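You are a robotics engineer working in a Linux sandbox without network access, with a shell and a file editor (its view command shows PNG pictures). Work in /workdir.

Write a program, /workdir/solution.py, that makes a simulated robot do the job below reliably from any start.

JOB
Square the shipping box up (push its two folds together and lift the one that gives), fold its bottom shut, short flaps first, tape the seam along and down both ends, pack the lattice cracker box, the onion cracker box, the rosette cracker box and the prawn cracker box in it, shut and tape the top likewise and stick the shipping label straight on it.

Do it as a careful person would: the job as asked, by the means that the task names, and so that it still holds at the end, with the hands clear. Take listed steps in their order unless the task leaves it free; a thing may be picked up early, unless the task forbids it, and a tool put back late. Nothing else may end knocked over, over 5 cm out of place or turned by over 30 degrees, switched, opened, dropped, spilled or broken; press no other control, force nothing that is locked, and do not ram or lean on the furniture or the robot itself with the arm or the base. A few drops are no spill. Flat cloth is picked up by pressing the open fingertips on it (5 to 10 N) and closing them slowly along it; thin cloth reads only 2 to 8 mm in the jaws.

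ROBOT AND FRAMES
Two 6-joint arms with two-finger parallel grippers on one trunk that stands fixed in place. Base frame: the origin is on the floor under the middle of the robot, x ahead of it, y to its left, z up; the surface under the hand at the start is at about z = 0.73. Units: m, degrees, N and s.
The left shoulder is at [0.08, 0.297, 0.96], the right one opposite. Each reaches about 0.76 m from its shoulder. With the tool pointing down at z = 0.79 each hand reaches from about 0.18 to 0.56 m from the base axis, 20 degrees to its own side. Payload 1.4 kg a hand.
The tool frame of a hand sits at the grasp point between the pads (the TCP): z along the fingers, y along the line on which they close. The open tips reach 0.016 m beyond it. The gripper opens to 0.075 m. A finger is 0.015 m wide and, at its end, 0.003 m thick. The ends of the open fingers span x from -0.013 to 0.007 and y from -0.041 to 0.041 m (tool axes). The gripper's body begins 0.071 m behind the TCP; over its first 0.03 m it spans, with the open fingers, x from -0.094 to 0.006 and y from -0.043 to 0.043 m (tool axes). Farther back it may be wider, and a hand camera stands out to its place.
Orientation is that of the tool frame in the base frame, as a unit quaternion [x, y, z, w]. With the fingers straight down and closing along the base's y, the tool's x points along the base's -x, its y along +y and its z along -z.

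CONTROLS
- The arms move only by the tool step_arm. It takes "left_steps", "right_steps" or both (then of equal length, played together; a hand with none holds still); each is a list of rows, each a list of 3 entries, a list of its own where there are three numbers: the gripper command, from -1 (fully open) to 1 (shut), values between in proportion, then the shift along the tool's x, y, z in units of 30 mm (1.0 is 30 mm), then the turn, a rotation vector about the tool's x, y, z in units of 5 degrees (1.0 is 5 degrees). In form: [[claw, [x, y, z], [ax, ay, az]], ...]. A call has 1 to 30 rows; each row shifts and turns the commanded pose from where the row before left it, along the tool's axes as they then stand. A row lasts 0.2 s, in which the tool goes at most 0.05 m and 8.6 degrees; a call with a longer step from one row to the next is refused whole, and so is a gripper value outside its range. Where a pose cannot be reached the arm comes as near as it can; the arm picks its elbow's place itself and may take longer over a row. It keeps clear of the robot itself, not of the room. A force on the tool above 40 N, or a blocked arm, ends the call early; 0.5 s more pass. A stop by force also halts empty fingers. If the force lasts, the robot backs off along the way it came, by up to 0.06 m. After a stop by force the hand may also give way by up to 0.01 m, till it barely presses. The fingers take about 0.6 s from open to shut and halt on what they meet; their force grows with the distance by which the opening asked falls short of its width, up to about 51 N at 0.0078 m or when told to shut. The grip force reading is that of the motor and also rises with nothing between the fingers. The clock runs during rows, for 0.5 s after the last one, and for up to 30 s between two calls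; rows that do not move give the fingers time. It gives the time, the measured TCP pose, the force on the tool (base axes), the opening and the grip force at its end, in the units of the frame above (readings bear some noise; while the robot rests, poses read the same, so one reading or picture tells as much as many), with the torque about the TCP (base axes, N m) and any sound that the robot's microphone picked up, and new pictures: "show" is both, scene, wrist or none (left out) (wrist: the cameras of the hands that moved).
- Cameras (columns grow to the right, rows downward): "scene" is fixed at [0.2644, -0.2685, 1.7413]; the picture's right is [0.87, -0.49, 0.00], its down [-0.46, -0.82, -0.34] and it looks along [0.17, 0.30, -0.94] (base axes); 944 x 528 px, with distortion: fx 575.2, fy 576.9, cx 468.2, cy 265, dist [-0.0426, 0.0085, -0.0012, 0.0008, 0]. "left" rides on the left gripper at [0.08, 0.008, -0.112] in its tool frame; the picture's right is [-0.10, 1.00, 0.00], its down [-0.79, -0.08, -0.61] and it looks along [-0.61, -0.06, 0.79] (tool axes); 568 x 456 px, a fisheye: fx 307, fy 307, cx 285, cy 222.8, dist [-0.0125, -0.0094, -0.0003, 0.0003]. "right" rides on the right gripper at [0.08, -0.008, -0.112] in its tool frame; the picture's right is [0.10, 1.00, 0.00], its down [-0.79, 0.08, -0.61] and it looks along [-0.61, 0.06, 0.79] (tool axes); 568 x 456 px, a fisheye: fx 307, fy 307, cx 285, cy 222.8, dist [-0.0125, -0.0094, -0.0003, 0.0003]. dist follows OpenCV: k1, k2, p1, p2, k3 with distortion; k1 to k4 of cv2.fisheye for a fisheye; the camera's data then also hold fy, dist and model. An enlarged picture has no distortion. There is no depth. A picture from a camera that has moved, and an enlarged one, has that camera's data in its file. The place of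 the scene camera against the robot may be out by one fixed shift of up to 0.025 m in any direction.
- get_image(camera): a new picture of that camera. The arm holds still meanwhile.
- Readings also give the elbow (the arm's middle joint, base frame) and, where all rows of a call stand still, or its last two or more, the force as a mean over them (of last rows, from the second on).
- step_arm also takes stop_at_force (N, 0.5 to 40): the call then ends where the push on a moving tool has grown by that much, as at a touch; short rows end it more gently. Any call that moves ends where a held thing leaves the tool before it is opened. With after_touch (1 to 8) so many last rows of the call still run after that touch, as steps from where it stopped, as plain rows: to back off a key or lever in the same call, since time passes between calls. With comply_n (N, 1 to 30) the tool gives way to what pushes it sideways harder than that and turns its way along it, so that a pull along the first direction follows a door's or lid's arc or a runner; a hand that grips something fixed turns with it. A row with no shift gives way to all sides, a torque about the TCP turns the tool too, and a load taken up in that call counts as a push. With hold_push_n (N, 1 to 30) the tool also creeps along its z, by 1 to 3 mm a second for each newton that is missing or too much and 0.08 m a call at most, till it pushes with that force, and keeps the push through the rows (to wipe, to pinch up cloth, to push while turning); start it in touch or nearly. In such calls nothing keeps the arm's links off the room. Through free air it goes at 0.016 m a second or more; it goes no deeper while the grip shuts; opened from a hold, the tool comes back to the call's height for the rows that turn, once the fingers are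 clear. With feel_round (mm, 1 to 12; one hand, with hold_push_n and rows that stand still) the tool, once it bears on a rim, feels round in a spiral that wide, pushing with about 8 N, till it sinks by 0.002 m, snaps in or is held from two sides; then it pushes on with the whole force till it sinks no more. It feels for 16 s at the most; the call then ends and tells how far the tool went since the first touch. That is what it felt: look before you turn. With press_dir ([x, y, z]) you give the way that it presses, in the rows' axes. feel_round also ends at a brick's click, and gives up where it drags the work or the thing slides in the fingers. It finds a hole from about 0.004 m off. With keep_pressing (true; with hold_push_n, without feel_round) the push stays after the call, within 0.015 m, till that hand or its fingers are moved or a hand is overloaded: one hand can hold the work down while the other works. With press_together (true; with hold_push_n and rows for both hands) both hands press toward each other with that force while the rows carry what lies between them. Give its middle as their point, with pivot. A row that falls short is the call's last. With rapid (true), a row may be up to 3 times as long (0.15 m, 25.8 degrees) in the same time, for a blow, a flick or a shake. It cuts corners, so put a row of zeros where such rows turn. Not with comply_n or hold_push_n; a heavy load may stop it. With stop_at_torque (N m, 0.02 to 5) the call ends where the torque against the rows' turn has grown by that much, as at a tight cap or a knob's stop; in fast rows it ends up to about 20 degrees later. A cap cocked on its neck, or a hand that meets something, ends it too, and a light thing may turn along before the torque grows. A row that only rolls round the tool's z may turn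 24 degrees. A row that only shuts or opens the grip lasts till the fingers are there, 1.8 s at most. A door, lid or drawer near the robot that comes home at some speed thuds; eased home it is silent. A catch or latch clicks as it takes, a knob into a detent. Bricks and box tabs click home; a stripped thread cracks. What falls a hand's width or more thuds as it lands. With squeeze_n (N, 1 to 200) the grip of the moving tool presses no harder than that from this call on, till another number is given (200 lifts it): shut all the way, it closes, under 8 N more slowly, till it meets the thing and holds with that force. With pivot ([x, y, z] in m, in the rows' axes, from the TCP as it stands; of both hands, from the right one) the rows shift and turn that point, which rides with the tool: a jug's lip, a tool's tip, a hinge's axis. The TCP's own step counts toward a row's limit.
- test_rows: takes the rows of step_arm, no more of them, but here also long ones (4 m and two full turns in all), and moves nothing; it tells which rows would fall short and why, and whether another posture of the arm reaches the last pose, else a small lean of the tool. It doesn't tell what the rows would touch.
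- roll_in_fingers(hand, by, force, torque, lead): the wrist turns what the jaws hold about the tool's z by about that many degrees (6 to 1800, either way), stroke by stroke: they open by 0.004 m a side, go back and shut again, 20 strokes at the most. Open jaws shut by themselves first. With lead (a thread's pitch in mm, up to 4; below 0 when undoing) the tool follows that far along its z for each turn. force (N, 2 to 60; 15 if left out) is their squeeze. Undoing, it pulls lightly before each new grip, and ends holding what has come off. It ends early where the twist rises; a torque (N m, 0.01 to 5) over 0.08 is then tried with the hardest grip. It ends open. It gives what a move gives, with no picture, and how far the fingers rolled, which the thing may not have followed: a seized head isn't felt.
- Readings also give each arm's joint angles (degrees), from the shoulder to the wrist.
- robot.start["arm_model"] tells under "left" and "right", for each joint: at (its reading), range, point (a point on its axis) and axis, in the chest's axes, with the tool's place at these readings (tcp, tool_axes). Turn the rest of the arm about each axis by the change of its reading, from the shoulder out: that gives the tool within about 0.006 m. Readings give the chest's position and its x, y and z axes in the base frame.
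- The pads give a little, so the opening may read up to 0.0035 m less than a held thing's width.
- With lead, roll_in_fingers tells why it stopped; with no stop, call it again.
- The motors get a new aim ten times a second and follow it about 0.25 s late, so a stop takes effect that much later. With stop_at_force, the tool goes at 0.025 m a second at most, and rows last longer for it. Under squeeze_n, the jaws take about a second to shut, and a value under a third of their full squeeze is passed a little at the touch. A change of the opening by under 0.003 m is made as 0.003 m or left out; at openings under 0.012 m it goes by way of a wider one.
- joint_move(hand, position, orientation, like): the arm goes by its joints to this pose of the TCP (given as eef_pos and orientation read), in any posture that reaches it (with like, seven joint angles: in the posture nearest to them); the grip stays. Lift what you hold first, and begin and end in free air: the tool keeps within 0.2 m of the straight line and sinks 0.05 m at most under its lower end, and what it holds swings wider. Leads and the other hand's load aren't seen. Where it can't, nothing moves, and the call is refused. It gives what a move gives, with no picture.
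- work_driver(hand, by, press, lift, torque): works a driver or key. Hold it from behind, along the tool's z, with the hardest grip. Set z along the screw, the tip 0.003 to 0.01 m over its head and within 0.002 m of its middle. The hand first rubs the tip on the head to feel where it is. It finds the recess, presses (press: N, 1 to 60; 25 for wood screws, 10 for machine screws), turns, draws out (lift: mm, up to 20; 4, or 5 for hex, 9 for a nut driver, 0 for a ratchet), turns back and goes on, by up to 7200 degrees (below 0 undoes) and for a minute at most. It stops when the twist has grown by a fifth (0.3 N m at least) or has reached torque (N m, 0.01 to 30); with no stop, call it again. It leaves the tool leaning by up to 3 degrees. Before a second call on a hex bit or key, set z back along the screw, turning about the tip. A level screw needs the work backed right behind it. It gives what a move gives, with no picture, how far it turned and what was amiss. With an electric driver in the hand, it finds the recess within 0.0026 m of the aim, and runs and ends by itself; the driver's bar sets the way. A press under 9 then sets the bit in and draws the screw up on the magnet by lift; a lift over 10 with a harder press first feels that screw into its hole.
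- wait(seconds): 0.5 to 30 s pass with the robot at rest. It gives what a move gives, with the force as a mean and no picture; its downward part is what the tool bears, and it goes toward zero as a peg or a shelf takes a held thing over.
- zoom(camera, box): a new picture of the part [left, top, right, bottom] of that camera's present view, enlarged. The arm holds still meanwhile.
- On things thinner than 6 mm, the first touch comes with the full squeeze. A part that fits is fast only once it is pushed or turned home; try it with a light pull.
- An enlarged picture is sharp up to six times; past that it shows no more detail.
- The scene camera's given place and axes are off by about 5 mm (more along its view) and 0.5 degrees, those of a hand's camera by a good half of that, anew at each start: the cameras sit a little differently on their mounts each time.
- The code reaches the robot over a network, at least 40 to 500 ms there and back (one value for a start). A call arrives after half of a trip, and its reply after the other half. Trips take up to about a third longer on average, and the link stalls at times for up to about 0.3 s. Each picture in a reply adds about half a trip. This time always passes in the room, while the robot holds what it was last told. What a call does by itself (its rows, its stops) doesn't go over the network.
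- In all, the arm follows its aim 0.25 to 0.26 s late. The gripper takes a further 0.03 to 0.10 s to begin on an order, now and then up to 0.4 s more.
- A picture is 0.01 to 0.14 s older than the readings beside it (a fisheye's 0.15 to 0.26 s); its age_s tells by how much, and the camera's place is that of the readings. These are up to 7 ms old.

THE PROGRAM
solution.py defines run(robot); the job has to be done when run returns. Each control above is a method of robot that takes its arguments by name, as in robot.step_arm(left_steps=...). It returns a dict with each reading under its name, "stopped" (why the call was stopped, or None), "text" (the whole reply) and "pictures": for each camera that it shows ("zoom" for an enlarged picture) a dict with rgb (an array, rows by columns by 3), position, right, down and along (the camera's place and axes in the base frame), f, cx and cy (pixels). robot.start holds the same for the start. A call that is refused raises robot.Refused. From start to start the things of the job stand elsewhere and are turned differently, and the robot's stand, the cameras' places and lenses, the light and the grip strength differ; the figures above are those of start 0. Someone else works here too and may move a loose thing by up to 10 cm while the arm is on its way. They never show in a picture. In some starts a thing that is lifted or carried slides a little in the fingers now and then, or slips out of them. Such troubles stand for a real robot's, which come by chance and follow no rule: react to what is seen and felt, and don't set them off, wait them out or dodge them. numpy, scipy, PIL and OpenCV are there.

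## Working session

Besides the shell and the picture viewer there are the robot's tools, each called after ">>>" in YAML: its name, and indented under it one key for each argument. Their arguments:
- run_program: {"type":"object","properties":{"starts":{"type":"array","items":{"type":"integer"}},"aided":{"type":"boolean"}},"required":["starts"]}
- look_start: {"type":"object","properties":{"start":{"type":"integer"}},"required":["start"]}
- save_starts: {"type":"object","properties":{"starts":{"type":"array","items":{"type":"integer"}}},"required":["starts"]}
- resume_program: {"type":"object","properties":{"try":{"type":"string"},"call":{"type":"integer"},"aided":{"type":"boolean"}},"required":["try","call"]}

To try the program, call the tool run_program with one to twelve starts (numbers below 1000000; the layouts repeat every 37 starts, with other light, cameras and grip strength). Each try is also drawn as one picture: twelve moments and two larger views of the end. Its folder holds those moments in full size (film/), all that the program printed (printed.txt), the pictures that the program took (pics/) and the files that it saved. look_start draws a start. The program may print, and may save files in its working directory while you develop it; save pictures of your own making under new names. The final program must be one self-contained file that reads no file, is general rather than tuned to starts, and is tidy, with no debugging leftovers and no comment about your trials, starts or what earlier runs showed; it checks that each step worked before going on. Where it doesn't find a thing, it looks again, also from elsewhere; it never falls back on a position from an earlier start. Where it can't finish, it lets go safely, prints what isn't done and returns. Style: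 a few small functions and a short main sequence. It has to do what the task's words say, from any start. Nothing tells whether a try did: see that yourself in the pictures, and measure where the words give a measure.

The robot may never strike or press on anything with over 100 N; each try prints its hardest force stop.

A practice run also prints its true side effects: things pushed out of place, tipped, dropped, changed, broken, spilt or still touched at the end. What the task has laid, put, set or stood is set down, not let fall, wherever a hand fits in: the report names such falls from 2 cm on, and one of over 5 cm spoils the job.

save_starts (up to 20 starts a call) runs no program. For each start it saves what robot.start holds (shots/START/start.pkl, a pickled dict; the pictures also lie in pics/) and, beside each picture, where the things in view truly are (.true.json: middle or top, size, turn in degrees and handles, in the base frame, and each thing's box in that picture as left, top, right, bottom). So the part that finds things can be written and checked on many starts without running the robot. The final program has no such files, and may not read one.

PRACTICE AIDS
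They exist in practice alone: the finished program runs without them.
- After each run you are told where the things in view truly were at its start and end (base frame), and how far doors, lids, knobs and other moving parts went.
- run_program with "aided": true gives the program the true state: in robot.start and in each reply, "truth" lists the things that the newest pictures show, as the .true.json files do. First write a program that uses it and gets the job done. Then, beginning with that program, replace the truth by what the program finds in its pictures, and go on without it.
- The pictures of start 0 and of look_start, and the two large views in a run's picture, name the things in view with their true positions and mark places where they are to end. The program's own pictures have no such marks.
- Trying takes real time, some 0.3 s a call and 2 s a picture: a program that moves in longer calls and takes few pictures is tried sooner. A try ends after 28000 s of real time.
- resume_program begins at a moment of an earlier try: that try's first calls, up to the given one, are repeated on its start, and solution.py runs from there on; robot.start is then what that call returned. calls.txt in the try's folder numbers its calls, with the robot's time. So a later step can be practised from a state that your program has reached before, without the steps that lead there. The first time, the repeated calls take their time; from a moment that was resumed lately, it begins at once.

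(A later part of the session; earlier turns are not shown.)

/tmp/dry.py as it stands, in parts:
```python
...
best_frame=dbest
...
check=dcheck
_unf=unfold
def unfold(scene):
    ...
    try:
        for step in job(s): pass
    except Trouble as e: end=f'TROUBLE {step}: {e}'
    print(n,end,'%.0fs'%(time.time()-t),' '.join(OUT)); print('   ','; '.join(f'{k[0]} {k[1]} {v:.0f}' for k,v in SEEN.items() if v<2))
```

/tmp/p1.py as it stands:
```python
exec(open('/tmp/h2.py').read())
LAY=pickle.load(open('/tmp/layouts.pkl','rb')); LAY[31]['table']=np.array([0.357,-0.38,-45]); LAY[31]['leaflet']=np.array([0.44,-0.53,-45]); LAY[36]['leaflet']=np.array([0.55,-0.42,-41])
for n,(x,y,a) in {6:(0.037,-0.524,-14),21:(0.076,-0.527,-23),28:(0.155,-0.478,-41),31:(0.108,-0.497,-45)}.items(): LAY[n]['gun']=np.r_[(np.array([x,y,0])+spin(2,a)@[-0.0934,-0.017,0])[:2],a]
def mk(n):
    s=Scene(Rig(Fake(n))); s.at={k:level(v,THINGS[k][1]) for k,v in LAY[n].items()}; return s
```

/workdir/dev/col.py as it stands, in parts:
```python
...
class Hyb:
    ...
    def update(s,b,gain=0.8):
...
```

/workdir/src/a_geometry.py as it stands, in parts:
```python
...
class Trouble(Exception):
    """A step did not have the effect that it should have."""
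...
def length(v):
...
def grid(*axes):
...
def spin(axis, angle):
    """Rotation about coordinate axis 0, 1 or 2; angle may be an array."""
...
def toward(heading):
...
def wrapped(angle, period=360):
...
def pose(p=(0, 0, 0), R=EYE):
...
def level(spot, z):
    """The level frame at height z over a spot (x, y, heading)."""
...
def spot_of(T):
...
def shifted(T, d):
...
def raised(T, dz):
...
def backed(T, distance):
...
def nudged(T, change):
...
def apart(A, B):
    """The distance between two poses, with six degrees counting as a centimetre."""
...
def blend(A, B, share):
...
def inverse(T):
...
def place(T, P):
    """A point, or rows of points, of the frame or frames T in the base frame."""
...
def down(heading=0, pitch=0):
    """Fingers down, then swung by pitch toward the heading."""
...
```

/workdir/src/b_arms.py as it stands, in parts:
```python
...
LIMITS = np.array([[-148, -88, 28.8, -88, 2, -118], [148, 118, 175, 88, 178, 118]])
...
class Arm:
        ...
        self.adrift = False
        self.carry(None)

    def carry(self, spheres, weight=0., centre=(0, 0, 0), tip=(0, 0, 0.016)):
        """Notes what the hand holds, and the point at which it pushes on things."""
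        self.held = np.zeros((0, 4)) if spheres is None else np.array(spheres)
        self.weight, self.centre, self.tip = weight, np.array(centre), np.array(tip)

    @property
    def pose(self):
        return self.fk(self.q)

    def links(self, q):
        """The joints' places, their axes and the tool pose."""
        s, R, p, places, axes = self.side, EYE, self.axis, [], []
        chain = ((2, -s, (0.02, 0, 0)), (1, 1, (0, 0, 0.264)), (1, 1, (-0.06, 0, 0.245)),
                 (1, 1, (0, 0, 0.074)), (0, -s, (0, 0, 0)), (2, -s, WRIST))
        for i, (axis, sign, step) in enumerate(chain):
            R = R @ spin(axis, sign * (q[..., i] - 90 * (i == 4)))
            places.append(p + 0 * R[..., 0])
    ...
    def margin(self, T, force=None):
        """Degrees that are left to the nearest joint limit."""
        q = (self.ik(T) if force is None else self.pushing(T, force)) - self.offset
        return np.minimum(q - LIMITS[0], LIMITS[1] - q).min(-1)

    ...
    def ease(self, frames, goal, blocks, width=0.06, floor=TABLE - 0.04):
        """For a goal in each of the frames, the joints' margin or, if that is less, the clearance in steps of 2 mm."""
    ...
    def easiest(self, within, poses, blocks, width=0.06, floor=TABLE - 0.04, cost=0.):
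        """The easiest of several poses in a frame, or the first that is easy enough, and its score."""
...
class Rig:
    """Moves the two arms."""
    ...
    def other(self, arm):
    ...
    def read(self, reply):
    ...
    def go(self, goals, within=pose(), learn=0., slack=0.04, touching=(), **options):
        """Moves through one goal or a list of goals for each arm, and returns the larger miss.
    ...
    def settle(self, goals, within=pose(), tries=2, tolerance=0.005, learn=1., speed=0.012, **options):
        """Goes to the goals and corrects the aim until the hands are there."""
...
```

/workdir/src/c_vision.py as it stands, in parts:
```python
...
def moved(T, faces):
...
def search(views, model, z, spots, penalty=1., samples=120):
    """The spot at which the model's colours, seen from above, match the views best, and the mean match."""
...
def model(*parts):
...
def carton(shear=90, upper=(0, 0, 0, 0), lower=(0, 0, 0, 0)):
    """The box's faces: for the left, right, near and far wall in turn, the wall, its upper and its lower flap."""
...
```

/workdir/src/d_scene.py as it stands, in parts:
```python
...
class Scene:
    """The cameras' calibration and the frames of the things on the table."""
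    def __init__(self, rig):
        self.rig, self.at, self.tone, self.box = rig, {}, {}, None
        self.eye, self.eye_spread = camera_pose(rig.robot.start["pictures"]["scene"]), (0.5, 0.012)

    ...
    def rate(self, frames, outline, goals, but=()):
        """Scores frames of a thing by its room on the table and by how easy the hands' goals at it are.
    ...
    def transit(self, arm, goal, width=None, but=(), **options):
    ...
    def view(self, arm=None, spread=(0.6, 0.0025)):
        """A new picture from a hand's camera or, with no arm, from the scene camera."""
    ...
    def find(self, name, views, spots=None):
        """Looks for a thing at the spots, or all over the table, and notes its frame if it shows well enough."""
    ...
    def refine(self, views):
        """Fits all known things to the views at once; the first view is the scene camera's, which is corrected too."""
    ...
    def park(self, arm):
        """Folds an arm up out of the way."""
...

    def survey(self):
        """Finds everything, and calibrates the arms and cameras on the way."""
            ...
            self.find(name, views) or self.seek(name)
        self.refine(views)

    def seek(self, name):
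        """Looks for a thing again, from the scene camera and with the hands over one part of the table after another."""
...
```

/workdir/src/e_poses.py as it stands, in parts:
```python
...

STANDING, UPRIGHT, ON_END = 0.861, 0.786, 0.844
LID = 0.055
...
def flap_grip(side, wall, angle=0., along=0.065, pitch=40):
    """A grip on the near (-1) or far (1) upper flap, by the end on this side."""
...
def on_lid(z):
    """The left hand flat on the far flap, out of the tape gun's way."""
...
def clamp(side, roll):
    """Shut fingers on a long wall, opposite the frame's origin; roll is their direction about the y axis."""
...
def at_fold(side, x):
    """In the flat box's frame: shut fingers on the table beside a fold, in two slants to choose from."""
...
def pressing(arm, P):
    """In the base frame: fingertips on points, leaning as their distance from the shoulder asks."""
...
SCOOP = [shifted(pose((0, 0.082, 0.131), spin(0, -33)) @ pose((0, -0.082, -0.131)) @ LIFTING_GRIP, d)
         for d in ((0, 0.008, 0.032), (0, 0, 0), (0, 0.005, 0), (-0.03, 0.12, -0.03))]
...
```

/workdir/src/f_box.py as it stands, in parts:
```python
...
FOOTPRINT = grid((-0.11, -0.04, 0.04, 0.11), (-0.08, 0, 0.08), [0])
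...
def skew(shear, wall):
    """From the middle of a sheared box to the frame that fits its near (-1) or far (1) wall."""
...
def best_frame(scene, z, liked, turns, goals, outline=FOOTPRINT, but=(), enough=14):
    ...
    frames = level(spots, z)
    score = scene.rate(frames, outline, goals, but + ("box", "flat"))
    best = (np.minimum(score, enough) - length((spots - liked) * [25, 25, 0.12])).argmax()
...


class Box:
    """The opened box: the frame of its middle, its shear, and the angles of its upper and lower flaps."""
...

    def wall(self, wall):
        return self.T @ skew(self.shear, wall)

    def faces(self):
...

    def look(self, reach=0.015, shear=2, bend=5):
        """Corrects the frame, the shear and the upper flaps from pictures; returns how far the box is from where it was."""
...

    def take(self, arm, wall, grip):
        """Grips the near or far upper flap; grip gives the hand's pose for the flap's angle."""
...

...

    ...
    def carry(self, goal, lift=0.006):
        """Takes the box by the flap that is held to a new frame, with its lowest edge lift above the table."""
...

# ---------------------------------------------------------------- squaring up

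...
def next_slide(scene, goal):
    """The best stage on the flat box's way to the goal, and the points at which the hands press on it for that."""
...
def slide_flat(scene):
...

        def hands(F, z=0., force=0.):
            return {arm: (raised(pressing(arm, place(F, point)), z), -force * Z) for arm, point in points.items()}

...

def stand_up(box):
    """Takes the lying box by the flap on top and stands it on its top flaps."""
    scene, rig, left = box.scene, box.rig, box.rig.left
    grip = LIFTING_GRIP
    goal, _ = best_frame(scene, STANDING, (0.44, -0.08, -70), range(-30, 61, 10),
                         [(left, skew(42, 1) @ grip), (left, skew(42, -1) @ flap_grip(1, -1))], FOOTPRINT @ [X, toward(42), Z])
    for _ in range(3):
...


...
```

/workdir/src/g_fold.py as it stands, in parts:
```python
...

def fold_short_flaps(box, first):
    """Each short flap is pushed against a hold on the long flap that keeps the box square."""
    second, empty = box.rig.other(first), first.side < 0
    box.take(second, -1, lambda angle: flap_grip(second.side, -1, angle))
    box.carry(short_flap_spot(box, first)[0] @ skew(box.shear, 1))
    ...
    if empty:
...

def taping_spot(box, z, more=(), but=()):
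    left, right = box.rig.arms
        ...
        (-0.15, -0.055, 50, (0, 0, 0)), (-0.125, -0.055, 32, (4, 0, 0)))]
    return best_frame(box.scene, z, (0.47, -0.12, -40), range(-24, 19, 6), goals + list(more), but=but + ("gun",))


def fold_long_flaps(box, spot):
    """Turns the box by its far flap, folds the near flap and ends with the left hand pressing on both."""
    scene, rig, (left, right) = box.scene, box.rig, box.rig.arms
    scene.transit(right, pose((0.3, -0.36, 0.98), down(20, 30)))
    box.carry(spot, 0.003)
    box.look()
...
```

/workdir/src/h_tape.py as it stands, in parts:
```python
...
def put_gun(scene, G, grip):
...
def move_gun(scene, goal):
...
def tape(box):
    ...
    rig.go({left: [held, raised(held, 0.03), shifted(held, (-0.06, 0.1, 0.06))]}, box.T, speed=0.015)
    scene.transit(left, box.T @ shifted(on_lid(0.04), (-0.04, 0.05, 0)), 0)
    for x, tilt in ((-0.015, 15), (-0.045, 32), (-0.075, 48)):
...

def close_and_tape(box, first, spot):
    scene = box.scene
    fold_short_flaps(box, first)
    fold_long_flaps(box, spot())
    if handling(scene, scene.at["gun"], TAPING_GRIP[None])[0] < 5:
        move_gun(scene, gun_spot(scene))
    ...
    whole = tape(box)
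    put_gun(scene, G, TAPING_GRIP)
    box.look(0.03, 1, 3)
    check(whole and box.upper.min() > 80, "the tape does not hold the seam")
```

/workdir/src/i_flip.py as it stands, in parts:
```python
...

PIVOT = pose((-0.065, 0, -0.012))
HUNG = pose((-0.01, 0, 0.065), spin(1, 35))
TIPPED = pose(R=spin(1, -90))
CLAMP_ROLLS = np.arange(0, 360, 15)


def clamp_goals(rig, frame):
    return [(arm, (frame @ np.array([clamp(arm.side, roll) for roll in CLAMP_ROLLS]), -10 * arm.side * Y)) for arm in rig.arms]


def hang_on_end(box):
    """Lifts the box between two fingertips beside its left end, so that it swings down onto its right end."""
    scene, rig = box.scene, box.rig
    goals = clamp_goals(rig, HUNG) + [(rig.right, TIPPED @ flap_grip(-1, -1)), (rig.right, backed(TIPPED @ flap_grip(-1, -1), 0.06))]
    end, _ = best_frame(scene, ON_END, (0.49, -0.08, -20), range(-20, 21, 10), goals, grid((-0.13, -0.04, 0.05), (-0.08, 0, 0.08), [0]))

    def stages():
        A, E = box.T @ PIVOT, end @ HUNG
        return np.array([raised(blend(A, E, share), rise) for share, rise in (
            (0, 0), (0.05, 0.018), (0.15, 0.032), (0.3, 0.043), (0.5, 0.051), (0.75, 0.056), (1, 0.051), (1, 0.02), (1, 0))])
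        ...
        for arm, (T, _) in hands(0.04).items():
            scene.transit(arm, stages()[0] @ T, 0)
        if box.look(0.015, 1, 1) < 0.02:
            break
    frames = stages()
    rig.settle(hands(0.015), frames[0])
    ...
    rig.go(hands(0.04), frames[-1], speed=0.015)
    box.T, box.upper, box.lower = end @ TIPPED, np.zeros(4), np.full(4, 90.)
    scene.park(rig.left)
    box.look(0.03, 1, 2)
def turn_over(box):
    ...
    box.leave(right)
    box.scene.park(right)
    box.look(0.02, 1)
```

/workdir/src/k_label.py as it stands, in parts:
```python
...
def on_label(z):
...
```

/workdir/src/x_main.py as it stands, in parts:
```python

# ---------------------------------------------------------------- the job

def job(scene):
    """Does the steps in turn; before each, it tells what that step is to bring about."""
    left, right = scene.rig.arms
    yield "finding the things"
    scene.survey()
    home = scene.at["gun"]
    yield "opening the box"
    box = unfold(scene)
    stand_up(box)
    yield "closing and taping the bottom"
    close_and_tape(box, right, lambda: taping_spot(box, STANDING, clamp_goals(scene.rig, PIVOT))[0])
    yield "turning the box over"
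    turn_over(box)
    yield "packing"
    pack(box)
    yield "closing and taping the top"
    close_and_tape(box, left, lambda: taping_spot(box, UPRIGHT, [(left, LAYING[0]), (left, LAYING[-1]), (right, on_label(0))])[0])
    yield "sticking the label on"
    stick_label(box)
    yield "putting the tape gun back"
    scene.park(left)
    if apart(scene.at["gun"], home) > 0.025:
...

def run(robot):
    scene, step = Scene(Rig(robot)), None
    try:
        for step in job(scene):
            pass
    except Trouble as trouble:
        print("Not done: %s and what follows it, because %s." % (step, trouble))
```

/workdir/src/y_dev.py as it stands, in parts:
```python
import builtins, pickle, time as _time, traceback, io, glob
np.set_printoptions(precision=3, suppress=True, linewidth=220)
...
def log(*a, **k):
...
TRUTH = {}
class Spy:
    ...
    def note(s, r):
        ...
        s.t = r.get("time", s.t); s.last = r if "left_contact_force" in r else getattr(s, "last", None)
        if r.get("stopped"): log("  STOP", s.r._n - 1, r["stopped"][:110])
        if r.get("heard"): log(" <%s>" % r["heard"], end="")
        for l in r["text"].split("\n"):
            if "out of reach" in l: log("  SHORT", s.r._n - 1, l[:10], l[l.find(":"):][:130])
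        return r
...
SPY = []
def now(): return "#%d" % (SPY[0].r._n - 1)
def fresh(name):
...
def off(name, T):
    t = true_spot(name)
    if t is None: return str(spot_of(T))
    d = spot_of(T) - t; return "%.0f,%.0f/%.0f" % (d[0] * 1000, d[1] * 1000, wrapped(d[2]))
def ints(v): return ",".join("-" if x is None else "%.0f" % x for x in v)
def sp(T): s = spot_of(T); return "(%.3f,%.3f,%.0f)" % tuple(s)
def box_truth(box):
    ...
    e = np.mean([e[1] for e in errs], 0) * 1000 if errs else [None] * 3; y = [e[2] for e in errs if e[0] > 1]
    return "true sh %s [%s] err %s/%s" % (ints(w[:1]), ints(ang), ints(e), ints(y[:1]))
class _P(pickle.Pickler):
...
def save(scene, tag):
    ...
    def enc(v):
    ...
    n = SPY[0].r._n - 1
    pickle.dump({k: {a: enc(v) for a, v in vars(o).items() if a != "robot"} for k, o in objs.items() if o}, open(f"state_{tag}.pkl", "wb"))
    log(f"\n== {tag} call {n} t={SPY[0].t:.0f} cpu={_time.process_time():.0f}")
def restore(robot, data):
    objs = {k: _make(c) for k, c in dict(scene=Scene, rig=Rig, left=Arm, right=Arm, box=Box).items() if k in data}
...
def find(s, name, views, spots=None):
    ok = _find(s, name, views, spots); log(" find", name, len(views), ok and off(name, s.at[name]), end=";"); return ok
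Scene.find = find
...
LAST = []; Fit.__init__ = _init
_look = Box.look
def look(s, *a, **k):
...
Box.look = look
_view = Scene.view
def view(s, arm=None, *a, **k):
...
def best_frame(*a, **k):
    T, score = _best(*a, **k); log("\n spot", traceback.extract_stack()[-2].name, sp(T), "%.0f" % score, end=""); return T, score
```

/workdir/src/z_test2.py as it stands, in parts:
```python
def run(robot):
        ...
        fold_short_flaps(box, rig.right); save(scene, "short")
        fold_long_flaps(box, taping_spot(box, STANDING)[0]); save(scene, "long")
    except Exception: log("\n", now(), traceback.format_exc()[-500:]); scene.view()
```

```bash
cd /workdir; python3 - <<'E'
p='/workdir/src/f_box.py'; s=open(p).read()
a=s.index('    def look(self'); b=s.index('    def take(self')
s=s[:a]+'''    def fit(self, views, lost, reach, shear, bend):
        """Fits the frame, the shear and the upper flaps to views; returns the share of the outline that shows."""
        if lost:
            spots = grid(*[np.arange(-0.14, 0.14, 0.013)] * 2, range(-40, 41, 8)) + self.T[:3, 3] * [1, 1, 0]
            spot, _ = search(views, model((moved(pose(R=self.T[:3, :3]), self.faces()), "card")), self.T[2, 3], spots)
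            self.T, reach = level(spot, self.T[2, 3]) @ pose(R=self.T[:3, :3]), 0.02
        near = self.wall(-1)
        fit = Fit(lambda x: moved(nudged(near, x[:6]) @ skew(x[6], 1), carton(x[6], x[7:], self.lower)), ["card"] * 12,
                  np.r_[np.zeros(6), self.shear, self.upper],
                  np.r_[1, 1, 400 * reach, reach, reach, 0.003, shear, np.broadcast_to(bend, 4)], views, reach)
        self.shear, self.upper = fit.x[6], fit.x[7:]
        self.T = nudged(near, fit.x[:6] * [0, 0, 1, 1, 1, 0]) @ skew(self.shear, 1)
        return fit.share

    def look(self, reach=0.015, shear=2, bend=5, or_else=()):
        """Corrects what is known of the box from pictures, and returns how far it is from where it was.

        or_else lists other states that it may be in.
        """
        views, before, tried = self.scene.views(self.T[:3, 3]), self.T, []
        for lost in (False, True):
            for state in ({}, *or_else):
                box = copy.copy(self)
                vars(box).update(state)
                tried.append((box.fit(views, lost, reach, shear, bend) - 0.04 * (lost + bool(state)), box))
            share, box = max(tried, key=lambda pair: pair[0])
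            if share > (0.45 if lost else 0.58):
                vars(self).update(vars(box))
                return length(self.T[:3, 3] - before[:3, 3])
        raise Trouble("the box is not where it should be")

'''+s[b:]
a=s.index('# ---------------------------------------------------------------- squaring up'); b=s.index('def stand_up')
s=s[:a]+'''def next_slide(scene, F, goal, outline, points):
    """The best stage on the way from frame F to the goal, and the points at which the hands press for that."""
    rig, blocks = scene.rig, scene.blocks("box")
    way = spot_of(goal) - spot_of(F)
    way[2] = wrapped(way[2])
    steps = np.vstack([way, grid(*[np.arange(-0.12, 0.13, 0.02)] * 2, range(-36, 37, 9))])
    frames = level(spot_of(F) + steps * np.linspace(0, 1, 4)[:, None, None], F[2, 3])
    room = np.array([scene.rate(stage, outline, [], ("box",)) for stage in frames])
    fine = (room.min(0) > min(2, room[0, 0] - 3)) & (np.abs(steps) < (0.15, 0.15, 46)).all(1)
    for i in np.argsort(length((steps - way) * [1, 1, 0.003]) + ~fine)[:200]:
        P = place(frames[:, i], points)
        easy = [np.minimum(arm.ease(pose(), pressing(arm, P), blocks, 0.02).min(0), 10) for arm in rig.arms]
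        score = np.minimum(easy[0][:, None], easy[1]) * ((P[:, :, None, 1] - P[:, None, :, 1]).min(0) > 0.115)
        if score.max() > 4:
            pair = np.unravel_index((score + 15 * length(points[:, None] - points) * (score > 4)).argmax(), score.shape)
            return frames[1:, i], dict(zip(rig.arms, points[list(pair)]))
    raise Trouble("the box cannot be slid to where it is needed")


def slide(box, liked, turns, goals, outline, points, lying=pose()):
    """Slides the flat or the closed box, under two pressing hands, to where the goals at it are easy."""
    scene, rig = box.scene, box.rig
    goal, best = best_frame(scene, box.T[2, 3], liked, turns, goals, outline, enough=12)

    def hands(F, z=0., force=0.):
        return {arm: (raised(pressing(arm, place(F, point)), z), -force * Z) for arm, point in chosen.items()}

    for _ in range(9):
        F = box.T @ inverse(lying)
        if scene.rate(F[None], outline, goals, ("box",))[0] > min(7, best - 3) or apart(F, goal) < 0.015:
            return
        frames, chosen = next_slide(scene, F, goal, outline, points)
        for arm, (T, _) in hands(F, 0.04).items():
            scene.transit(arm, T, 0.02)
        if box.look(0.015, 0.1, 0.1) > 0.02:
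            continue
        rig.go(hands(box.T @ inverse(lying), 0, 5), speed=0.007)
        for F in (*frames, frames[-1]):
            rig.go(hands(F, 0, 5), learn=0.6, touching=rig.arms, speed=0.01)
        rig.go({arm: [arm.pose, raised(arm.pose, 0.06)] for arm in rig.arms}, speed=0.015)
        box.T = frames[-1] @ lying
        box.look(0.025, 0.1, 0.1)


# ---------------------------------------------------------------- squaring up

FLAT_OUTLINE = grid(np.linspace(-0.19, 0.19, 7), np.linspace(-0.13, 0.13, 5), [0])
PRISED = pose((-0.02, 0, 0)) @ LYING @ skew(2, -1) @ skew(25, 1)


def opening_goals(rig):
    return [(rig.left, (at_fold(1, 0.214), 20 * X - 6 * Z)), (rig.right, at_fold(-1, 0.22)),
            (rig.right, shifted(at_fold(-1, 0.06), 0.16 * Z))] + [(rig.left, PRISED @ skew(25, 1) @ T) for T in SCOOP]


def prise(box):
    """Pushes the flat box's two folds together and lifts the right one, so that the box stays a little open."""
    scene, rig, (left, right) = box.scene, box.rig, box.rig.arms
    F = box.T @ inverse(LYING)
    pin, pusher = (arm.easiest(F, at_fold(arm.side, 0.217), scene.blocks("box"), 0)[0] for arm in rig.arms)
    scene.transit(left, F @ raised(pin, 0.05), 0)
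    scene.transit(right, F @ raised(pusher, 0.05), 0)
    if box.look(0.015, 0.1, 0.1) > 0.02:
        return
    F = box.T @ inverse(LYING)
    rig.settle({left: raised(pin, 0.02), right: raised(pusher, 0.02)}, F)
    rig.go({left: raised(pin, -0.014), right: raised(pusher, -0.014)}, F, speed=0.005)
    pin, pusher = (pose((inverse(F) @ arm.pose)[:3, 3], T[:3, :3]) for arm, T in ((left, pin), (right, pusher)))

    def push(stages):
        """Stages are the force and the height of the right hand; returns how far that is from where it landed."""
        rig.go({left: [(pin, 0.9 * max(force, 3) * X - 6 * Z) for force, _ in stages],
                right: [(shifted(pusher, (x + 0.016 * (force == 0), 0, z)), -force * X) for force, z in stages]}, F, speed=0.01)
        return (inverse(F) @ right.pose - pusher)[[0, 2], 3]

    rig.go({left: [(pin, -6 * Z), (pin, 3 * X - 6 * Z)], right: [raised(pusher, 0.008), shifted(pusher, (-0.075, 0, 0.006))]}, F, speed=0.012)
    x, bias = (inverse(F) @ right.pose - pusher)[[0, 2], 3] - [0, 0.006]
    for height in (0.007, 0.005, 0.009, 0.003, 0.006, 0.008):
        for _ in range(4):
            reached, z = push([(0, height - bias), (4, height - bias)])
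            bias += z - height
            if abs(z - height) < 0.001:
                break
        x = reached
        if x - push([(10, height), (12, height + 0.025), (26, height + 0.03), (24, height + 0.07)])[0] > 0.025:
            arc = [shifted(pusher, (x - 0.162, 0, 0) + 0.162 * toward(angle)[[0, 2, 1]]) for angle in (55, 80, 60, 45, 28)]
            rig.go({left: (pin, 4 * X - 6 * Z), right: [(T, -4 * X) for T in arc[:2]] + arc[2:]}, F, speed=0.015)
            break
        push([(12, height), (0, height)])
    rig.go({left: [pin, shifted(pin, (-0.02, 0, 0.1))], right: shifted(inverse(F) @ right.pose, (0.03, 0, 0.05))}, F, speed=0.015)
    box.look(0.02, 6, 2, [dict(T=F @ PRISED, shear=25)])


def unfold(scene):
    box = Box(scene, scene.at.pop("flat") @ LYING, 2)
    for _ in range(6):
        x, y, heading = spot_of(box.T)
        slide(box, (x, y, np.clip(wrapped(heading + 90), -20, 15) - 90), range(-42, 43, 6), opening_goals(scene.rig),
              FLAT_OUTLINE, grid((-0.15, -0.08, 0.08, 0.15), (-0.08, 0, 0.08), [0.004]), LYING)
        prise(box)
        if box.shear > 12:
            return box
        box.shear, box.upper, box.T = 2, np.zeros(4), level(spot_of(box.T), THINGS["flat"][1]) @ LYING
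    raise Trouble("the flat box would not open")


'''+s[b:]
s=s.replace('but + ("box", "flat"))','but + ("box",))')
s=s.replace('''                         [(left, skew(42, 1) @ grip), (left, skew(42, -1) @ flap_grip(1, -1))], FOOTPRINT @ [X, toward(42), Z])''','''                         [(left, raised(skew(42, 1) @ grip, z)) for z in (0, 0.05)] + [(left, skew(42, -1) @ flap_grip(1, -1))],
                         FOOTPRINT @ [X, toward(42), Z])''')
open(p,'w').write(s)

p='/workdir/src/i_flip.py'; s=open(p).read()
a=s.index('PIVOT ='); b=s.index('    def hands(')
s=s[:a]+'''PIVOT = pose((-0.065, 0, -0.012))
ON_END = pose((-0.04, 0, -0.017), spin(1, -90))
HANGING = np.array([raised(blend(PIVOT, pose((-0.05, 0, 0.046), spin(1, 35)), share), rise) for share, rise in (
    (0, 0), (0.05, 0.018), (0.15, 0.032), (0.3, 0.043), (0.5, 0.051), (0.75, 0.056), (1, 0.051), (1, 0.02), (1, 0))])


def hang_on_end(box):
    """Lifts the box between two fingertips beside its left end, so that it swings down onto its right end."""
    scene, rig = box.scene, box.rig
    clamps = {arm: np.array([clamp(arm.side, roll) for roll in range(0, 360, 15)]) for arm in rig.arms}
    goals = [(arm, shifted(F @ T, 0.04 * arm.side * Y)) for arm, T in clamps.items() for F in HANGING[::6]]
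    goals += [(rig.right, backed(ON_END @ flap_grip(-1, -1), distance)) for distance in (0, 0.06)]
    slide(box, (0.5, -0.1, -10), range(-20, 21, 10), goals, grid((-0.17, -0.04, 0.11), (-0.08, 0, 0.08), [0]),
          grid((-0.085, 0, 0.085), (-0.06, 0.06), [LID - 0.002]))
    for arm, T in clamps.items():
        ways = [(T, -11 * arm.side * Y), shifted(T, 0.04 * arm.side * Y)]
        clamps[arm] = T[np.min([arm.ease(box.T @ HANGING[:, None], way, scene.blocks("box"), 0, TABLE + 0.02) for way in ways], (0, 1)).argmax()]

'''+s[b:]
s=s.replace('stages()[0] @ T','box.T @ PIVOT @ T').replace('frames = stages()','frames = box.T @ HANGING').replace('end @ TIPPED, np','box.T @ ON_END, np')
open(p,'w').write(s)
p='/workdir/src/e_poses.py'; s=open(p).read()
s=s.replace('STANDING, UPRIGHT, ON_END = 0.861, 0.786, 0.844','STANDING, UPRIGHT = 0.861, 0.786'); open(p,'w').write(s)
p='/workdir/src/x_main.py'; s=open(p).read()
s=s.replace('taping_spot(box, STANDING, clamp_goals(scene.rig, PIVOT))','taping_spot(box, STANDING)'); open(p,'w').write(s)
p='/tmp/dry.py'; s=open(p).read()
a=s.index('_unf=unfold'); b=s.index('ROUTE=')
s=s[:a]+'''_pr=prise
def prise(box):
    F=box.T@inverse(LYING); box.T,box.shear=F@PRISED,25
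'''+s[b:]
open(p,'w').write(s)
E
cd /tmp; python3 dry.py 25 0 3 19 29
```

```text
25 ok 8s slid(0.51,-0.14,-96)=13 stan(0.44,-0.00,-80)=14 shor(0.45,-0.06,-92)=14 tapi(0.50,-0.12,-46)=17 slid(0.55,-0.17,-30)=12 pack(0.46,-0.02,-80)=18 shor(0.45,-0.08,-85)=16 tapi(0.50,-0.12,-46)=16
    fold_short_flaps>square:1286 rJ6 2; tape:1518 lJ3 -15; tape:1540 lJ3 1; hang_on_end>slide:1189 lJ3 -27; stick_label:1741 lJ4 1
0 ok 16s slid(0.49,-0.16,-96)=12 stan(0.42,-0.09,-70)=17 shor(0.44,-0.08,-92)=14 tapi(0.44,-0.12,-40)=17 slid(0.50,-0.16,-30)=13 pack(0.45,-0.04,-80)=16 shor(0.45,-0.12,-85)=16 tapi(0.45,-0.16,-46)=15
    fold_short_flaps>square:1286 rJ6 -2; fold_short_flaps>take:1111 rJ4 -0; fold_short_flaps>leave:1127 rJ4 -0; hang_on_end>slide:1189 lJ3 -1; stick_label>take_label:1714 lJ4 -3; stick_label>take_label:1718 lJ4 -3; stick_label:1741 lJ4 1
3 ok 10s slid(0.50,-0.12,-69)=8 stan(0.43,-0.08,-70)=16 shor(0.44,-0.08,-92)=14 tapi(0.46,-0.12,-40)=17 slid(0.50,-0.11,-20)=13 pack(0.43,-0.05,-80)=15 shor(0.45,-0.08,-85)=19 tapi(0.46,-0.14,-40)=14
    fold_short_flaps>carry:1143 arms -2; fold_short_flaps>carry:1145 arms -2; fold_short_flaps>square:1286 rJ6 -2; fold_short_flaps>take:1111 rJ4 -0; fold_short_flaps>leave:1127 rJ4 -0; stick_label:1741 lJ4 0
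19 ok 15s slid(0.50,-0.20,-87)=13 stan(0.44,-0.09,-60)=15 shor(0.44,-0.10,-99)=14 tapi(0.44,-0.14,-46)=14 slid(0.49,-0.16,-30)=13 pack(0.40,-0.09,-80)=15 shor(0.46,-0.12,-85)=14 tapi(0.45,-0.16,-46)=14
    fold_short_flaps>carry:1143 arms 0; fold_short_flaps>square:1286 rJ6 -0; fold_short_flaps>take:1111 lJ3 -20; fold_short_flaps>take:1114 lJ3 1; pack>pick:1640 lT 2; stick_label:1741 lJ4 1
29 ok 8s slid(0.49,-0.20,-88)=10 stan(0.40,-0.03,-90)=11 shor(0.45,-0.06,-92)=14 tapi(0.50,-0.12,-46)=19 slid(0.54,-0.06,-20)=10 pack(0.44,-0.05,-87)=13 shor(0.45,-0.08,-85)=18 tapi(0.50,-0.12,-40)=14
    fold_short_flaps>carry:1143 arms -1; fold_short_flaps>carry:1145 arms -1; fold_short_flaps>square:1286 rJ6 2; tape:1518 lJ3 -15; tape:1540 lJ3 1; hang_on_end>slide:1189 rJ3 -18
```

```bash
cd /workdir; python3 - <<'E'
def sub(p,*pairs):
    p='/workdir/src/'+p; s=open(p).read()
    for a,b in pairs:
        assert a in s,(p,a); s=s.replace(a,b)
    open(p,'w').write(s)
open('/tmp/ed.py','w').write('''def sub(p,*pairs):
    p=p if p[0]=='/' else '/workdir/src/'+p; s=open(p).read()
    for a,b in pairs:
        assert a in s,(p,a); s=s.replace(a,b)
    open(p,'w').write(s)
def between(p,a,b,new):
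    p=p if p[0]=='/' else '/workdir/src/'+p; s=open(p).read(); i=s.index(a); j=s.index(b,i) if b else len(s); open(p,'w').write(s[:i]+new+s[j:])
''')
exec(open('/tmp/ed.py').read())
sub('b_arms.py',('''        """Degrees that are left to the nearest joint limit."""''','''        """Degrees that are left to the nearest joint limit; those of a nearly straight elbow count for less."""'''),
 ("return np.minimum(q - LIMITS[0], LIMITS[1] - q).min(-1)","return np.minimum((q - LIMITS[0]) * [1, 1, 0.6, 1, 1, 1], LIMITS[1] - q).min(-1)"))
sub('f_box.py',('''def unfold(scene):
    box = Box(scene, scene.at.pop("flat") @ LYING, 2)
''','''def unfold(box):
'''),("opening_goals(scene.rig)","opening_goals(box.rig)"),("            return box\n","            return\n"),
 ("[arm.pose, raised(arm.pose, 0.06)] for arm in rig.arms}","[arm.pose, backed(arm.pose, 0.06)] for arm in rig.arms}"),
 ("scene.transit(arm, T, 0.02)","scene.transit(arm, backed(T, 0.03), 0.02)"),("hands(F, 0.04).items()","hands(F, 0.015).items()"),
 ('''        rig.go(hands(box.T @ inverse(lying), 0, 5), speed=0.007)''','''        rig.go(hands(box.T @ inverse(lying), 0.015), speed=0.015)
        rig.go(hands(box.T @ inverse(lying), 0, 5), learn=0.6, touching=rig.arms, speed=0.007)'''),
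 ('''    def wall(self''','''    @property
    def empty(self):
        return self.lower.max() < 45

    def wall(self'''))
sub('g_fold.py',('''def fold_short_flaps(box, first):''','''def fold_short_flaps(box):'''),
 ("    second, empty = box.rig.other(first), first.side < 0\n","    empty = box.empty\n    first, second = box.rig.arms[::-1] if empty else box.rig.arms\n"),
 ("def taping_spot(box, z, more=(), but=()):","def taping_spot(box, but=()):"),
 ("    return best_frame(box.scene, z, (0.47, -0.12, -40), range(-24, 19, 6), goals + list(more), but=but + (\"gun\",))",
  "    goals += [] if box.empty else [(left, LAYING[0]), (left, LAYING[-1]), (right, on_label(0))]\n    return best_frame(box.scene, box.T[2, 3], (0.47, -0.12, -40), range(-24, 19, 6), goals, but=but + (\"gun\",))"),
 ("def fold_long_flaps(box, spot):","def fold_long_flaps(box):"),("box.carry(spot, 0.003)","box.carry(taping_spot(box)[0], 0.003)"))
sub('h_tape.py',('''def close_and_tape(box, first, spot):
    scene = box.scene
    fold_short_flaps(box, first)
    fold_long_flaps(box, spot())
''','''def tape_seam(box):
    scene = box.scene
'''),("shifted(on_lid(0.04), (-0.04, 0.05, 0))","backed(on_lid(0.04), 0.03)"))
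sub('d_scene.py',("self.rig, self.at, self.tone, self.box = rig, {}, {}, None","self.rig, self.at, self.home, self.tone, self.box = rig, {}, {}, {}, None"),("        self.refine(views)\n","        self.refine(views)\n        self.home = dict(self.at)\n"))
open('/workdir/src/x_main.py','w').write('''

# ---------------------------------------------------------------- the job

def tidy_up(box):
    scene = box.scene
    scene.park(box.rig.left)
    if apart(scene.at["gun"], scene.home["gun"]) > 0.025:
        move_gun(scene, scene.home["gun"])
    scene.park(box.rig.right)


STEPS = (unfold, stand_up, fold_short_flaps, fold_long_flaps, tape_seam, turn_over, pack,
         fold_short_flaps, fold_long_flaps, tape_seam, stick_label, tidy_up)


def run(robot):
    scene = Scene(Rig(robot))
    scene.survey()
    box = Box(scene, scene.at.pop("flat") @ LYING, 2)
    for step in STEPS:
        step(box)
''')
sub('/tmp/dry.py',("for step in job(s): pass","s.survey(); s.home=dict(s.at); step=None; box=Box(s,s.at.pop('flat')@LYING,2)\n        for step in STEPS: step(box)"),("{step}: {e}","{step.__name__}: {e}"))
between('y_dev.py','_look = Box.look','_view = Scene.view','''_look = Box.look; _fit = Box.fit; SH = []
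def fit(s, views, *a): r = _fit(s, views, *a); SH.append((r, views)); return r
Box.fit = fit
def look(s, *a, **k):
    guess = copy.copy(s); name = traceback.extract_stack()[-2].name; ok = False; SH.clear()
    try: d = _look(s, *a, **k); ok = True; return d
    finally:
        log("\\n", now(), name[:9], sp(s.T), "mv%.0f" % (length(s.T[:3, 3] - guess.T[:3, 3]) * 1000), "%.0f[%s]" % (s.shear, ints(s.upper)), "/".join("%.0f" % (100 * r) for r, _ in SH), box_truth(s), "" if ok else "FAILED", end="")
        pickle.dump(dict(T=guess.T, shear=guess.shear, upper=guess.upper, lower=guess.lower, a=a, k=k, truth={n: t for n in TRUTH for t in [fresh(n)] if t},
                         views=[(v.T, v.spread, np.packbits(v.free > 0.5), v.tag) for v in SH[0][1]]), open("look_%s.pkl" % now()[1:], "wb"))
Box.look = look
''')
sub('y_dev.py',('return "true sh %s [%s] err %s/%s" %','return "" if not errs else "T%s[%s] e%s/%s" %'),('log("  STOP", s.r._n - 1, r["stopped"][:110])','log(" STOP", s.r._n - 1, r["stopped"][8:70], end="")'),
 ('log("  SHORT", s.r._n - 1, l[:10], l[l.find(":"):][:130])','log(" SHORT", s.r._n - 1, l[:1], l[l.find("("):][:90].replace("the ", ""), end="")'),
 ('log("\\n spot", traceback.extract_stack()[-2].name, sp(T), "%.0f" % score, end="")','log(" spot", sp(T), "%.0f" % score, end="")'),
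 ('log(f"\\n== {tag} call {n} t={SPY[0].t:.0f} cpu={_time.process_time():.0f}")','log(f"\\n== {tag} #{n} t={SPY[0].t:.0f}", end="")'),
 ('log(" find", name, len(views), ok and off(name, s.at[name]), end=";")','log("", name[:3], ok and off(name, s.at[name]), end=";")'),
 ('if t is None: return str(spot_of(T))','if t is None: return sp(T) if name != "leaflet" else ""'),
 ('''        if r.get("heard"): log(" <%s>" % r["heard"], end="")''','''        if r.get("heard"): log(" <%s>" % re.sub("[^a-z]+", " ", str(r["heard"])).strip()[:24], end="")'''),("traceback, io, glob","traceback, io, glob, re"))
open('/workdir/src/z_main.py','w').write('''
def run(robot):
    try:
        if RESUME:
            key = np.round(robot.start["time"], 1); f = [f for f in glob.glob("/workdir/runs/%s_start*/state_%d.pkl" % RESUME) for d in [pickle.load(open(f, "rb"))] if abs(d["t"] - key) < 0.06]
            scene = restore(robot, pickle.load(open(f[0], "rb"))); first = RESUME[1]
        else:
            scene = Scene(Rig(Spy(robot))); scene.survey(); log("\\n", *[n[:3] + " " + off(n, T) + ";" for n, T in scene.at.items()], end="")
            Box(scene, scene.at.pop("flat") @ LYING, 2); first = 0
        for i in range(first, LAST_STEP + 1):
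            save(scene, i); STEPS[i](scene.box)
        save(scene, LAST_STEP + 1)
    except Exception as e:
        log("\\n", now(), "EXC", repr(e), *["%s:%d" % (f.name, f.lineno) for f in traceback.extract_tb(e.__traceback__)[1:]]); scene.view()
    log()
''')
sub('y_dev.py',('''    pickle.dump({k: {a: enc(v) for a, v in vars(o).items() if a != "robot"} for k, o in objs.items() if o}, open''','''    pickle.dump(dict({k: {a: enc(v) for a, v in vars(o).items() if a != "robot"} for k, o in objs.items() if o}, t=SPY[0].t), open'''),
 ('log(f"\\n== {tag} #','log(f"\\n== {tag} {STEPS[tag % 12].__name__} #'))
E
cat > dev/b.sh <<'E'
#!/bin/bash
# b.sh LAST_STEP [RUN FIRST_STEP]: dev build
cd /workdir/src; { cat [a-x]_*.py y_dev.py; echo "LAST_STEP = $1"; if [ -n "$2" ]; then echo "RESUME = ('$2', $3)"; else echo "RESUME = None"; fi; cat z_main.py; } > ../solution.py; python3 -c "import ast;ast.parse(open('../solution.py').read())"
E
chmod +x dev/b.sh; rm src/z_test*.py; cd /tmp; python3 dry.py 25 3; cd /workdir; dev/b.sh 11
```

```text
25 ok 7s slid(0.51,-0.14,-96)=13 stan(0.46,0.02,-70)=13 shor(0.45,-0.06,-92)=14 tapi(0.50,-0.10,-46)=13 slid(0.55,-0.17,-30)=12 pack(0.46,-0.00,-80)=15 shor(0.45,-0.08,-85)=16 tapi(0.50,-0.12,-46)=16
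    fold_short_flaps>square:1291 rJ6 2; tape_seam>tape:1525 lJ3 -6; tape_seam>tape:1547 lJ3 -3; stick_label:1746 lJ4 1
3 ok 10s slid(0.50,-0.12,-75)=7 stan(0.42,-0.06,-70)=15 shor(0.44,-0.08,-92)=14 tapi(0.46,-0.12,-40)=14 slid(0.50,-0.11,-20)=13 pack(0.43,-0.05,-80)=15 shor(0.45,-0.08,-85)=19 tapi(0.46,-0.14,-40)=14
    fold_short_flaps>carry:1148 arms -2; fold_short_flaps>carry:1150 arms -2; fold_short_flaps>square:1291 rJ6 -2; fold_short_flaps>take:1116 rJ4 -0; fold_short_flaps>leave:1132 rJ4 -0; stick_label:1746 lJ4 0
```

```bash
cd /workdir; python3 - <<'E'
exec(open('/tmp/ed.py').read())
sub('d_scene.py',('''    def survey(self):''','''    def watch(self, arm):
        """Takes a hand aside, to where its camera overlooks the work."""
        self.transit(arm, pose((0.31, 0.36 * arm.side - 0.06, 0.98), down(-50 * arm.side, 12)))

    def survey(self):'''))
sub('f_box.py',('''    box.look(0.02, 6, 2, [dict(T=F @ PRISED, shear=25)])''','''    box.look(0.02, 6, 2, [dict(T=F @ PRISED, shear=25)])'''),
 ('''    grip = LIFTING_GRIP
''','''    grip = LIFTING_GRIP
    scene.watch(rig.right)
'''))
sub('g_fold.py',("scene.transit(right, pose((0.3, -0.36, 0.98), down(20, 30)))","scene.watch(right)"))
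sub('i_flip.py',("scene.park(rig.left)","scene.watch(rig.left)"),("box.scene.park(right)","box.scene.watch(right)"))
sub('h_tape.py',("    put_gun(scene, G, TAPING_GRIP)\n","    scene.watch(box.rig.left)\n    put_gun(scene, G, TAPING_GRIP)\n"))
E
cd /tmp; python3 dry.py 3; cd /workdir; dev/b.sh 11
```

```text
3 ok 10s slid(0.50,-0.12,-75)=7 stan(0.42,-0.06,-70)=15 shor(0.44,-0.08,-92)=14 tapi(0.46,-0.12,-40)=14 slid(0.50,-0.11,-20)=13 pack(0.43,-0.05,-80)=15 shor(0.45,-0.08,-85)=19 tapi(0.46,-0.14,-40)=14
    fold_short_flaps>carry:1152 arms -2; fold_short_flaps>carry:1154 arms -2; fold_short_flaps>square:1296 rJ6 -2; fold_short_flaps>take:1120 rJ4 -0; fold_short_flaps>leave:1136 rJ4 -0; stick_label:1752 lJ4 0
```

>>> run_program:
  starts: [25,3]
  aided: true

```text
start 25: the program ran to its end; ended at 935 s after 499 calls; force stops 0; side effects: none; picture: runs/089_start25/film.png
truly, at the start (base frame, m): shipping box middle [0.487, -0.078, 0.732], turned -96.0 degrees; lattice cracker box middle [0.438, 0.198, 0.749], turned -59.0 degrees; shipping box inside top [0.443, -0.074, 0.813], turned -96.0 degrees; onion cracker box middle [0.428, 0.38, 0.749], turned -116.0 degrees; rosette cracker box middle [0.608, 0.143, 0.749], turned 148.0 degrees; prawn cracker box middle [0.547, 0.274, 0.749], turned -74.0 degrees; shipping label middle [0.665, 0.283, 0.805], turned -54.0 degrees; shipping box left bottom flap middle [0.403, -0.04, 0.738], turned to 0.0 degrees (shut 90.0, open 0.0); shipping box front bottom flap middle [0.396, -0.069, 0.732], turned to 0.0 degrees (shut 90.0, open 0.0); shipping box back bottom flap middle [0.381, -0.229, 0.741], turned to 0.0 degrees (shut 90.0, open 0.0); shipping box left wall middle [0.49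, -0.048, 0.738], turned to 2.0 degrees (shut 90.0, open 0.0); shipping box back wall middle [0.472, -0.238, 0.741], turned to 178.0 degrees (shut 90.0, open 0.0); label feeder middle [0.686, 0.298, 0.767], turned -54.0 degrees; shipping box left top flap middle [0.577, -0.057, 0.738], turned to 0.0 degrees (shut 90.0, open 0.0); shipping box front top flap middle [0.578, -0.087, 0.732], turned to 0.0 degrees (shut 90.0, open 0.0); shipping box back top flap middle [0.562, -0.247, 0.741], turned to 0.0 degrees (shut 90.0, open 0.0)
truly, at the end (base frame, m): shipping box middle [0.439, -0.124, 0.843], turned -112.0 degrees; lattice cracker box middle [0.438, 0.198, 0.749], turned -59.0 degrees; onion cracker box middle [0.428, 0.38, 0.749], turned -116.0 degrees; rosette cracker box middle [0.608, 0.143, 0.749], turned 148.0 degrees; prawn cracker box middle [0.547, 0.274, 0.749], turned -74.0 degrees; shipping label middle [0.665, 0.283, 0.805], turned -54.0 degrees; shipping box left wall middle [0.472, -0.044, 0.955], turned to 92.3 degrees (shut 90.0, open 0.0); shipping box left bottom flap middle [0.515, -0.062, 0.915], turned to 90.1 degrees (shut 90.0, open 0.0); shipping box left top flap middle [0.391, -0.011, 0.956], turned to -0.4 degrees (shut 90.0, open 0.0); shipping box back bottom flap middle [0.533, -0.029, 0.845], turned to 90.2 degrees (shut 90.0, open 0.0); shipping box front bottom flap middle [0.501, -0.105, 0.842], turned to 90.2 degrees (shut 90.0, open 0.0); shipping box back wall middle [0.501, 0.028, 0.844], turned to 87.7 degrees (shut 90.0, open 0.0); shipping box back top flap middle [0.417, 0.062, 0.844], turned to 0.8 degrees (shut 90.0, open 0.0); shipping box front top flap middle [0.355, -0.089, 0.843], turned to -0.6 degrees (shut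 90.0, open 0.0); shipping box right wall middle [0.469, -0.052, 0.732], turned to 92.3 degrees (shut 90.0, open 0.0); shipping box right top flap middle [0.388, -0.019, 0.732], turned to 0.4 degrees (shut 90.0, open 0.0)
truly, parts that move: shipping box left bottom flap turns from 90 (shut) to 0 (open) degrees: 0 at the start, -2.6 to 162.1 on the way, 90.1 at the end; shipping box front bottom flap turns from 90 (shut) to 0 (open) degrees: 0 at the start, -3.5 to 90.3 on the way, 90.2 at the end; shipping box back bottom flap turns from 90 (shut) to 0 (open) degrees: 0 at the start, -5.3 to 90.3 on the way, 90.2 at the end; shipping box left wall turns from 90 (shut) to 0 (open) degrees: 2 at the start, 2 to 126.2 on the way, 92.3 at the end; shipping box back wall turns from 90 (shut) to 0 (open) degrees: 178 at the start, 53.8 to 178 on the way, 87.7 at the end; shipping box left top flap turns from 90 (shut) to 0 (open) degrees: 0 at the start, -1.1 to 0 on the way, -0.4 at the end; shipping box front top flap turns from 90 (shut) to 0 (open) degrees: 0 at the start, -3.5 to 2.7 on the way, -0.6 at the end; shipping box back top flap turns from 90 (shut) to 0 (open) degrees: 0 at the start, 0 to 2.3 on the way, 0.8 at the end

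start 3: the program ran to its end; ended at 872 s after 545 calls; force stops 0; side effects: order carton left bottom is still touched; order carton back bottom is still touched; picture: runs/089_start3/film.png
truly, at the start (base frame, m): shipping box middle [0.496, -0.051, 0.732], turned -70.0 degrees; lattice cracker box middle [0.39, 0.188, 0.749], turned -113.0 degrees; shipping box inside top [0.454, -0.066, 0.813], turned -70.0 degrees; onion cracker box middle [0.387, 0.364, 0.749], turned -160.0 degrees; rosette cracker box middle [0.508, 0.14, 0.749], turned 65.0 degrees; prawn cracker box middle [0.522, 0.268, 0.749], turned 59.0 degrees; shipping label middle [0.644, 0.243, 0.805], turned -107.0 degrees; shipping box left bottom flap middle [0.404, -0.052, 0.738], turned to 0.0 degrees (shut 90.0, open 0.0); shipping box front bottom flap middle [0.41, -0.082, 0.732], turned to 0.0 degrees (shut 90.0, open 0.0); shipping box left wall middle [0.486, -0.022, 0.738], turned to 2.0 degrees (shut 90.0, open 0.0); shipping box back bottom flap middle [0.465, -0.232, 0.741], turned to 0.0 degrees (shut 90.0, open 0.0); shipping box left top flap middle [0.568, 0.007, 0.738], turned to 0.0 degrees (shut 90.0, open 0.0); shipping box front top flap middle [0.582, -0.02, 0.732], turned to 0.0 degrees (shut 90.0, open 0.0); label feeder middle [0.669, 0.235, 0.767], turned -107.0 degrees; shipping box back wall middle [0.55, -0.201, 0.741], turned to 178.0 degrees (shut 90.0, open 0.0); shipping box back top flap middle [0.636, -0.17, 0.741], turned to 0.0 degrees (shut 90.0, open 0.0)
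truly, at the end (base frame, m): shipping box middle [0.375, -0.101, 0.861], turned -92.0 degrees; lattice cracker box middle [0.39, 0.188, 0.749], turned -112.0 degrees; shipping box inside top [0.456, -0.103, 0.906], turned -92.0 degrees; onion cracker box middle [0.387, 0.364, 0.749], turned -160.0 degrees; rosette cracker box middle [0.477, 0.215, 0.749], turned 39.0 degrees; prawn cracker box middle [0.527, 0.29, 0.749], turned 49.0 degrees; shipping label middle [0.644, 0.243, 0.805], turned -107.0 degrees; shipping box left bottom flap middle [0.458, 0.025, 0.949], turned to 2.2 degrees (shut 90.0, open 0.0); shipping box back bottom flap middle [0.536, -0.07, 0.953], turned to -0.6 degrees (shut 90.0, open 0.0); shipping box right bottom flap middle [0.451, -0.19, 0.948], turned to 10.0 degrees (shut 90.0, open 0.0); shipping box left wall middle [0.458, 0.027, 0.861], turned to 102.8 degrees (shut 90.0, open 0.0); shipping box back wall middle [0.535, -0.07, 0.861], turned to 77.2 degrees (shut 90.0, open 0.0); shipping box right wall middle [0.452, -0.197, 0.861], turned to 102.8 degrees (shut 90.0, open 0.0); shipping box front bottom flap middle [0.374, -0.101, 0.953], turned to -1.5 degrees (shut 90.0, open 0.0); shipping box left top flap middle [0.458, 0.028, 0.774], turned to -1.4 degrees (shut 90.0, open 0.0); shipping box back top flap middle [0.534, -0.069, 0.77], turned to 2.2 degrees (shut 90.0, open 0.0)
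truly, parts that move: shipping box left bottom flap turns from 90 (shut) to 0 (open) degrees: 0 at the start, -1.6 to 10.5 on the way, 2.2 at the end; shipping box front bottom flap turns from 90 (shut) to 0 (open) degrees: 0 at the start, -6.1 to 0.2 on the way, -1.5 at the end; shipping box left wall turns from 90 (shut) to 0 (open) degrees: 2 at the start, 2 to 135 on the way, 102.8 at the end; shipping box back bottom flap turns from 90 (shut) to 0 (open) degrees: 0 at the start, -5.7 to 2 on the way, -0.6 at the end; shipping box left top flap turns from 90 (shut) to 0 (open) degrees: 0 at the start, -3.6 to 1.4 on the way, -1.4 at the end; shipping box front top flap turns from 90 (shut) to 0 (open) degrees: 0 at the start, -5 to 2.3 on the way, 1.6 at the end; shipping box back wall turns from 90 (shut) to 0 (open) degrees: 178 at the start, 45 to 178 on the way, 77.2 at the end; shipping box back top flap turns from 90 (shut) to 0 (open) degrees: 0 at the start, 0 to 7.6 on the way, 2.2 at the end
```

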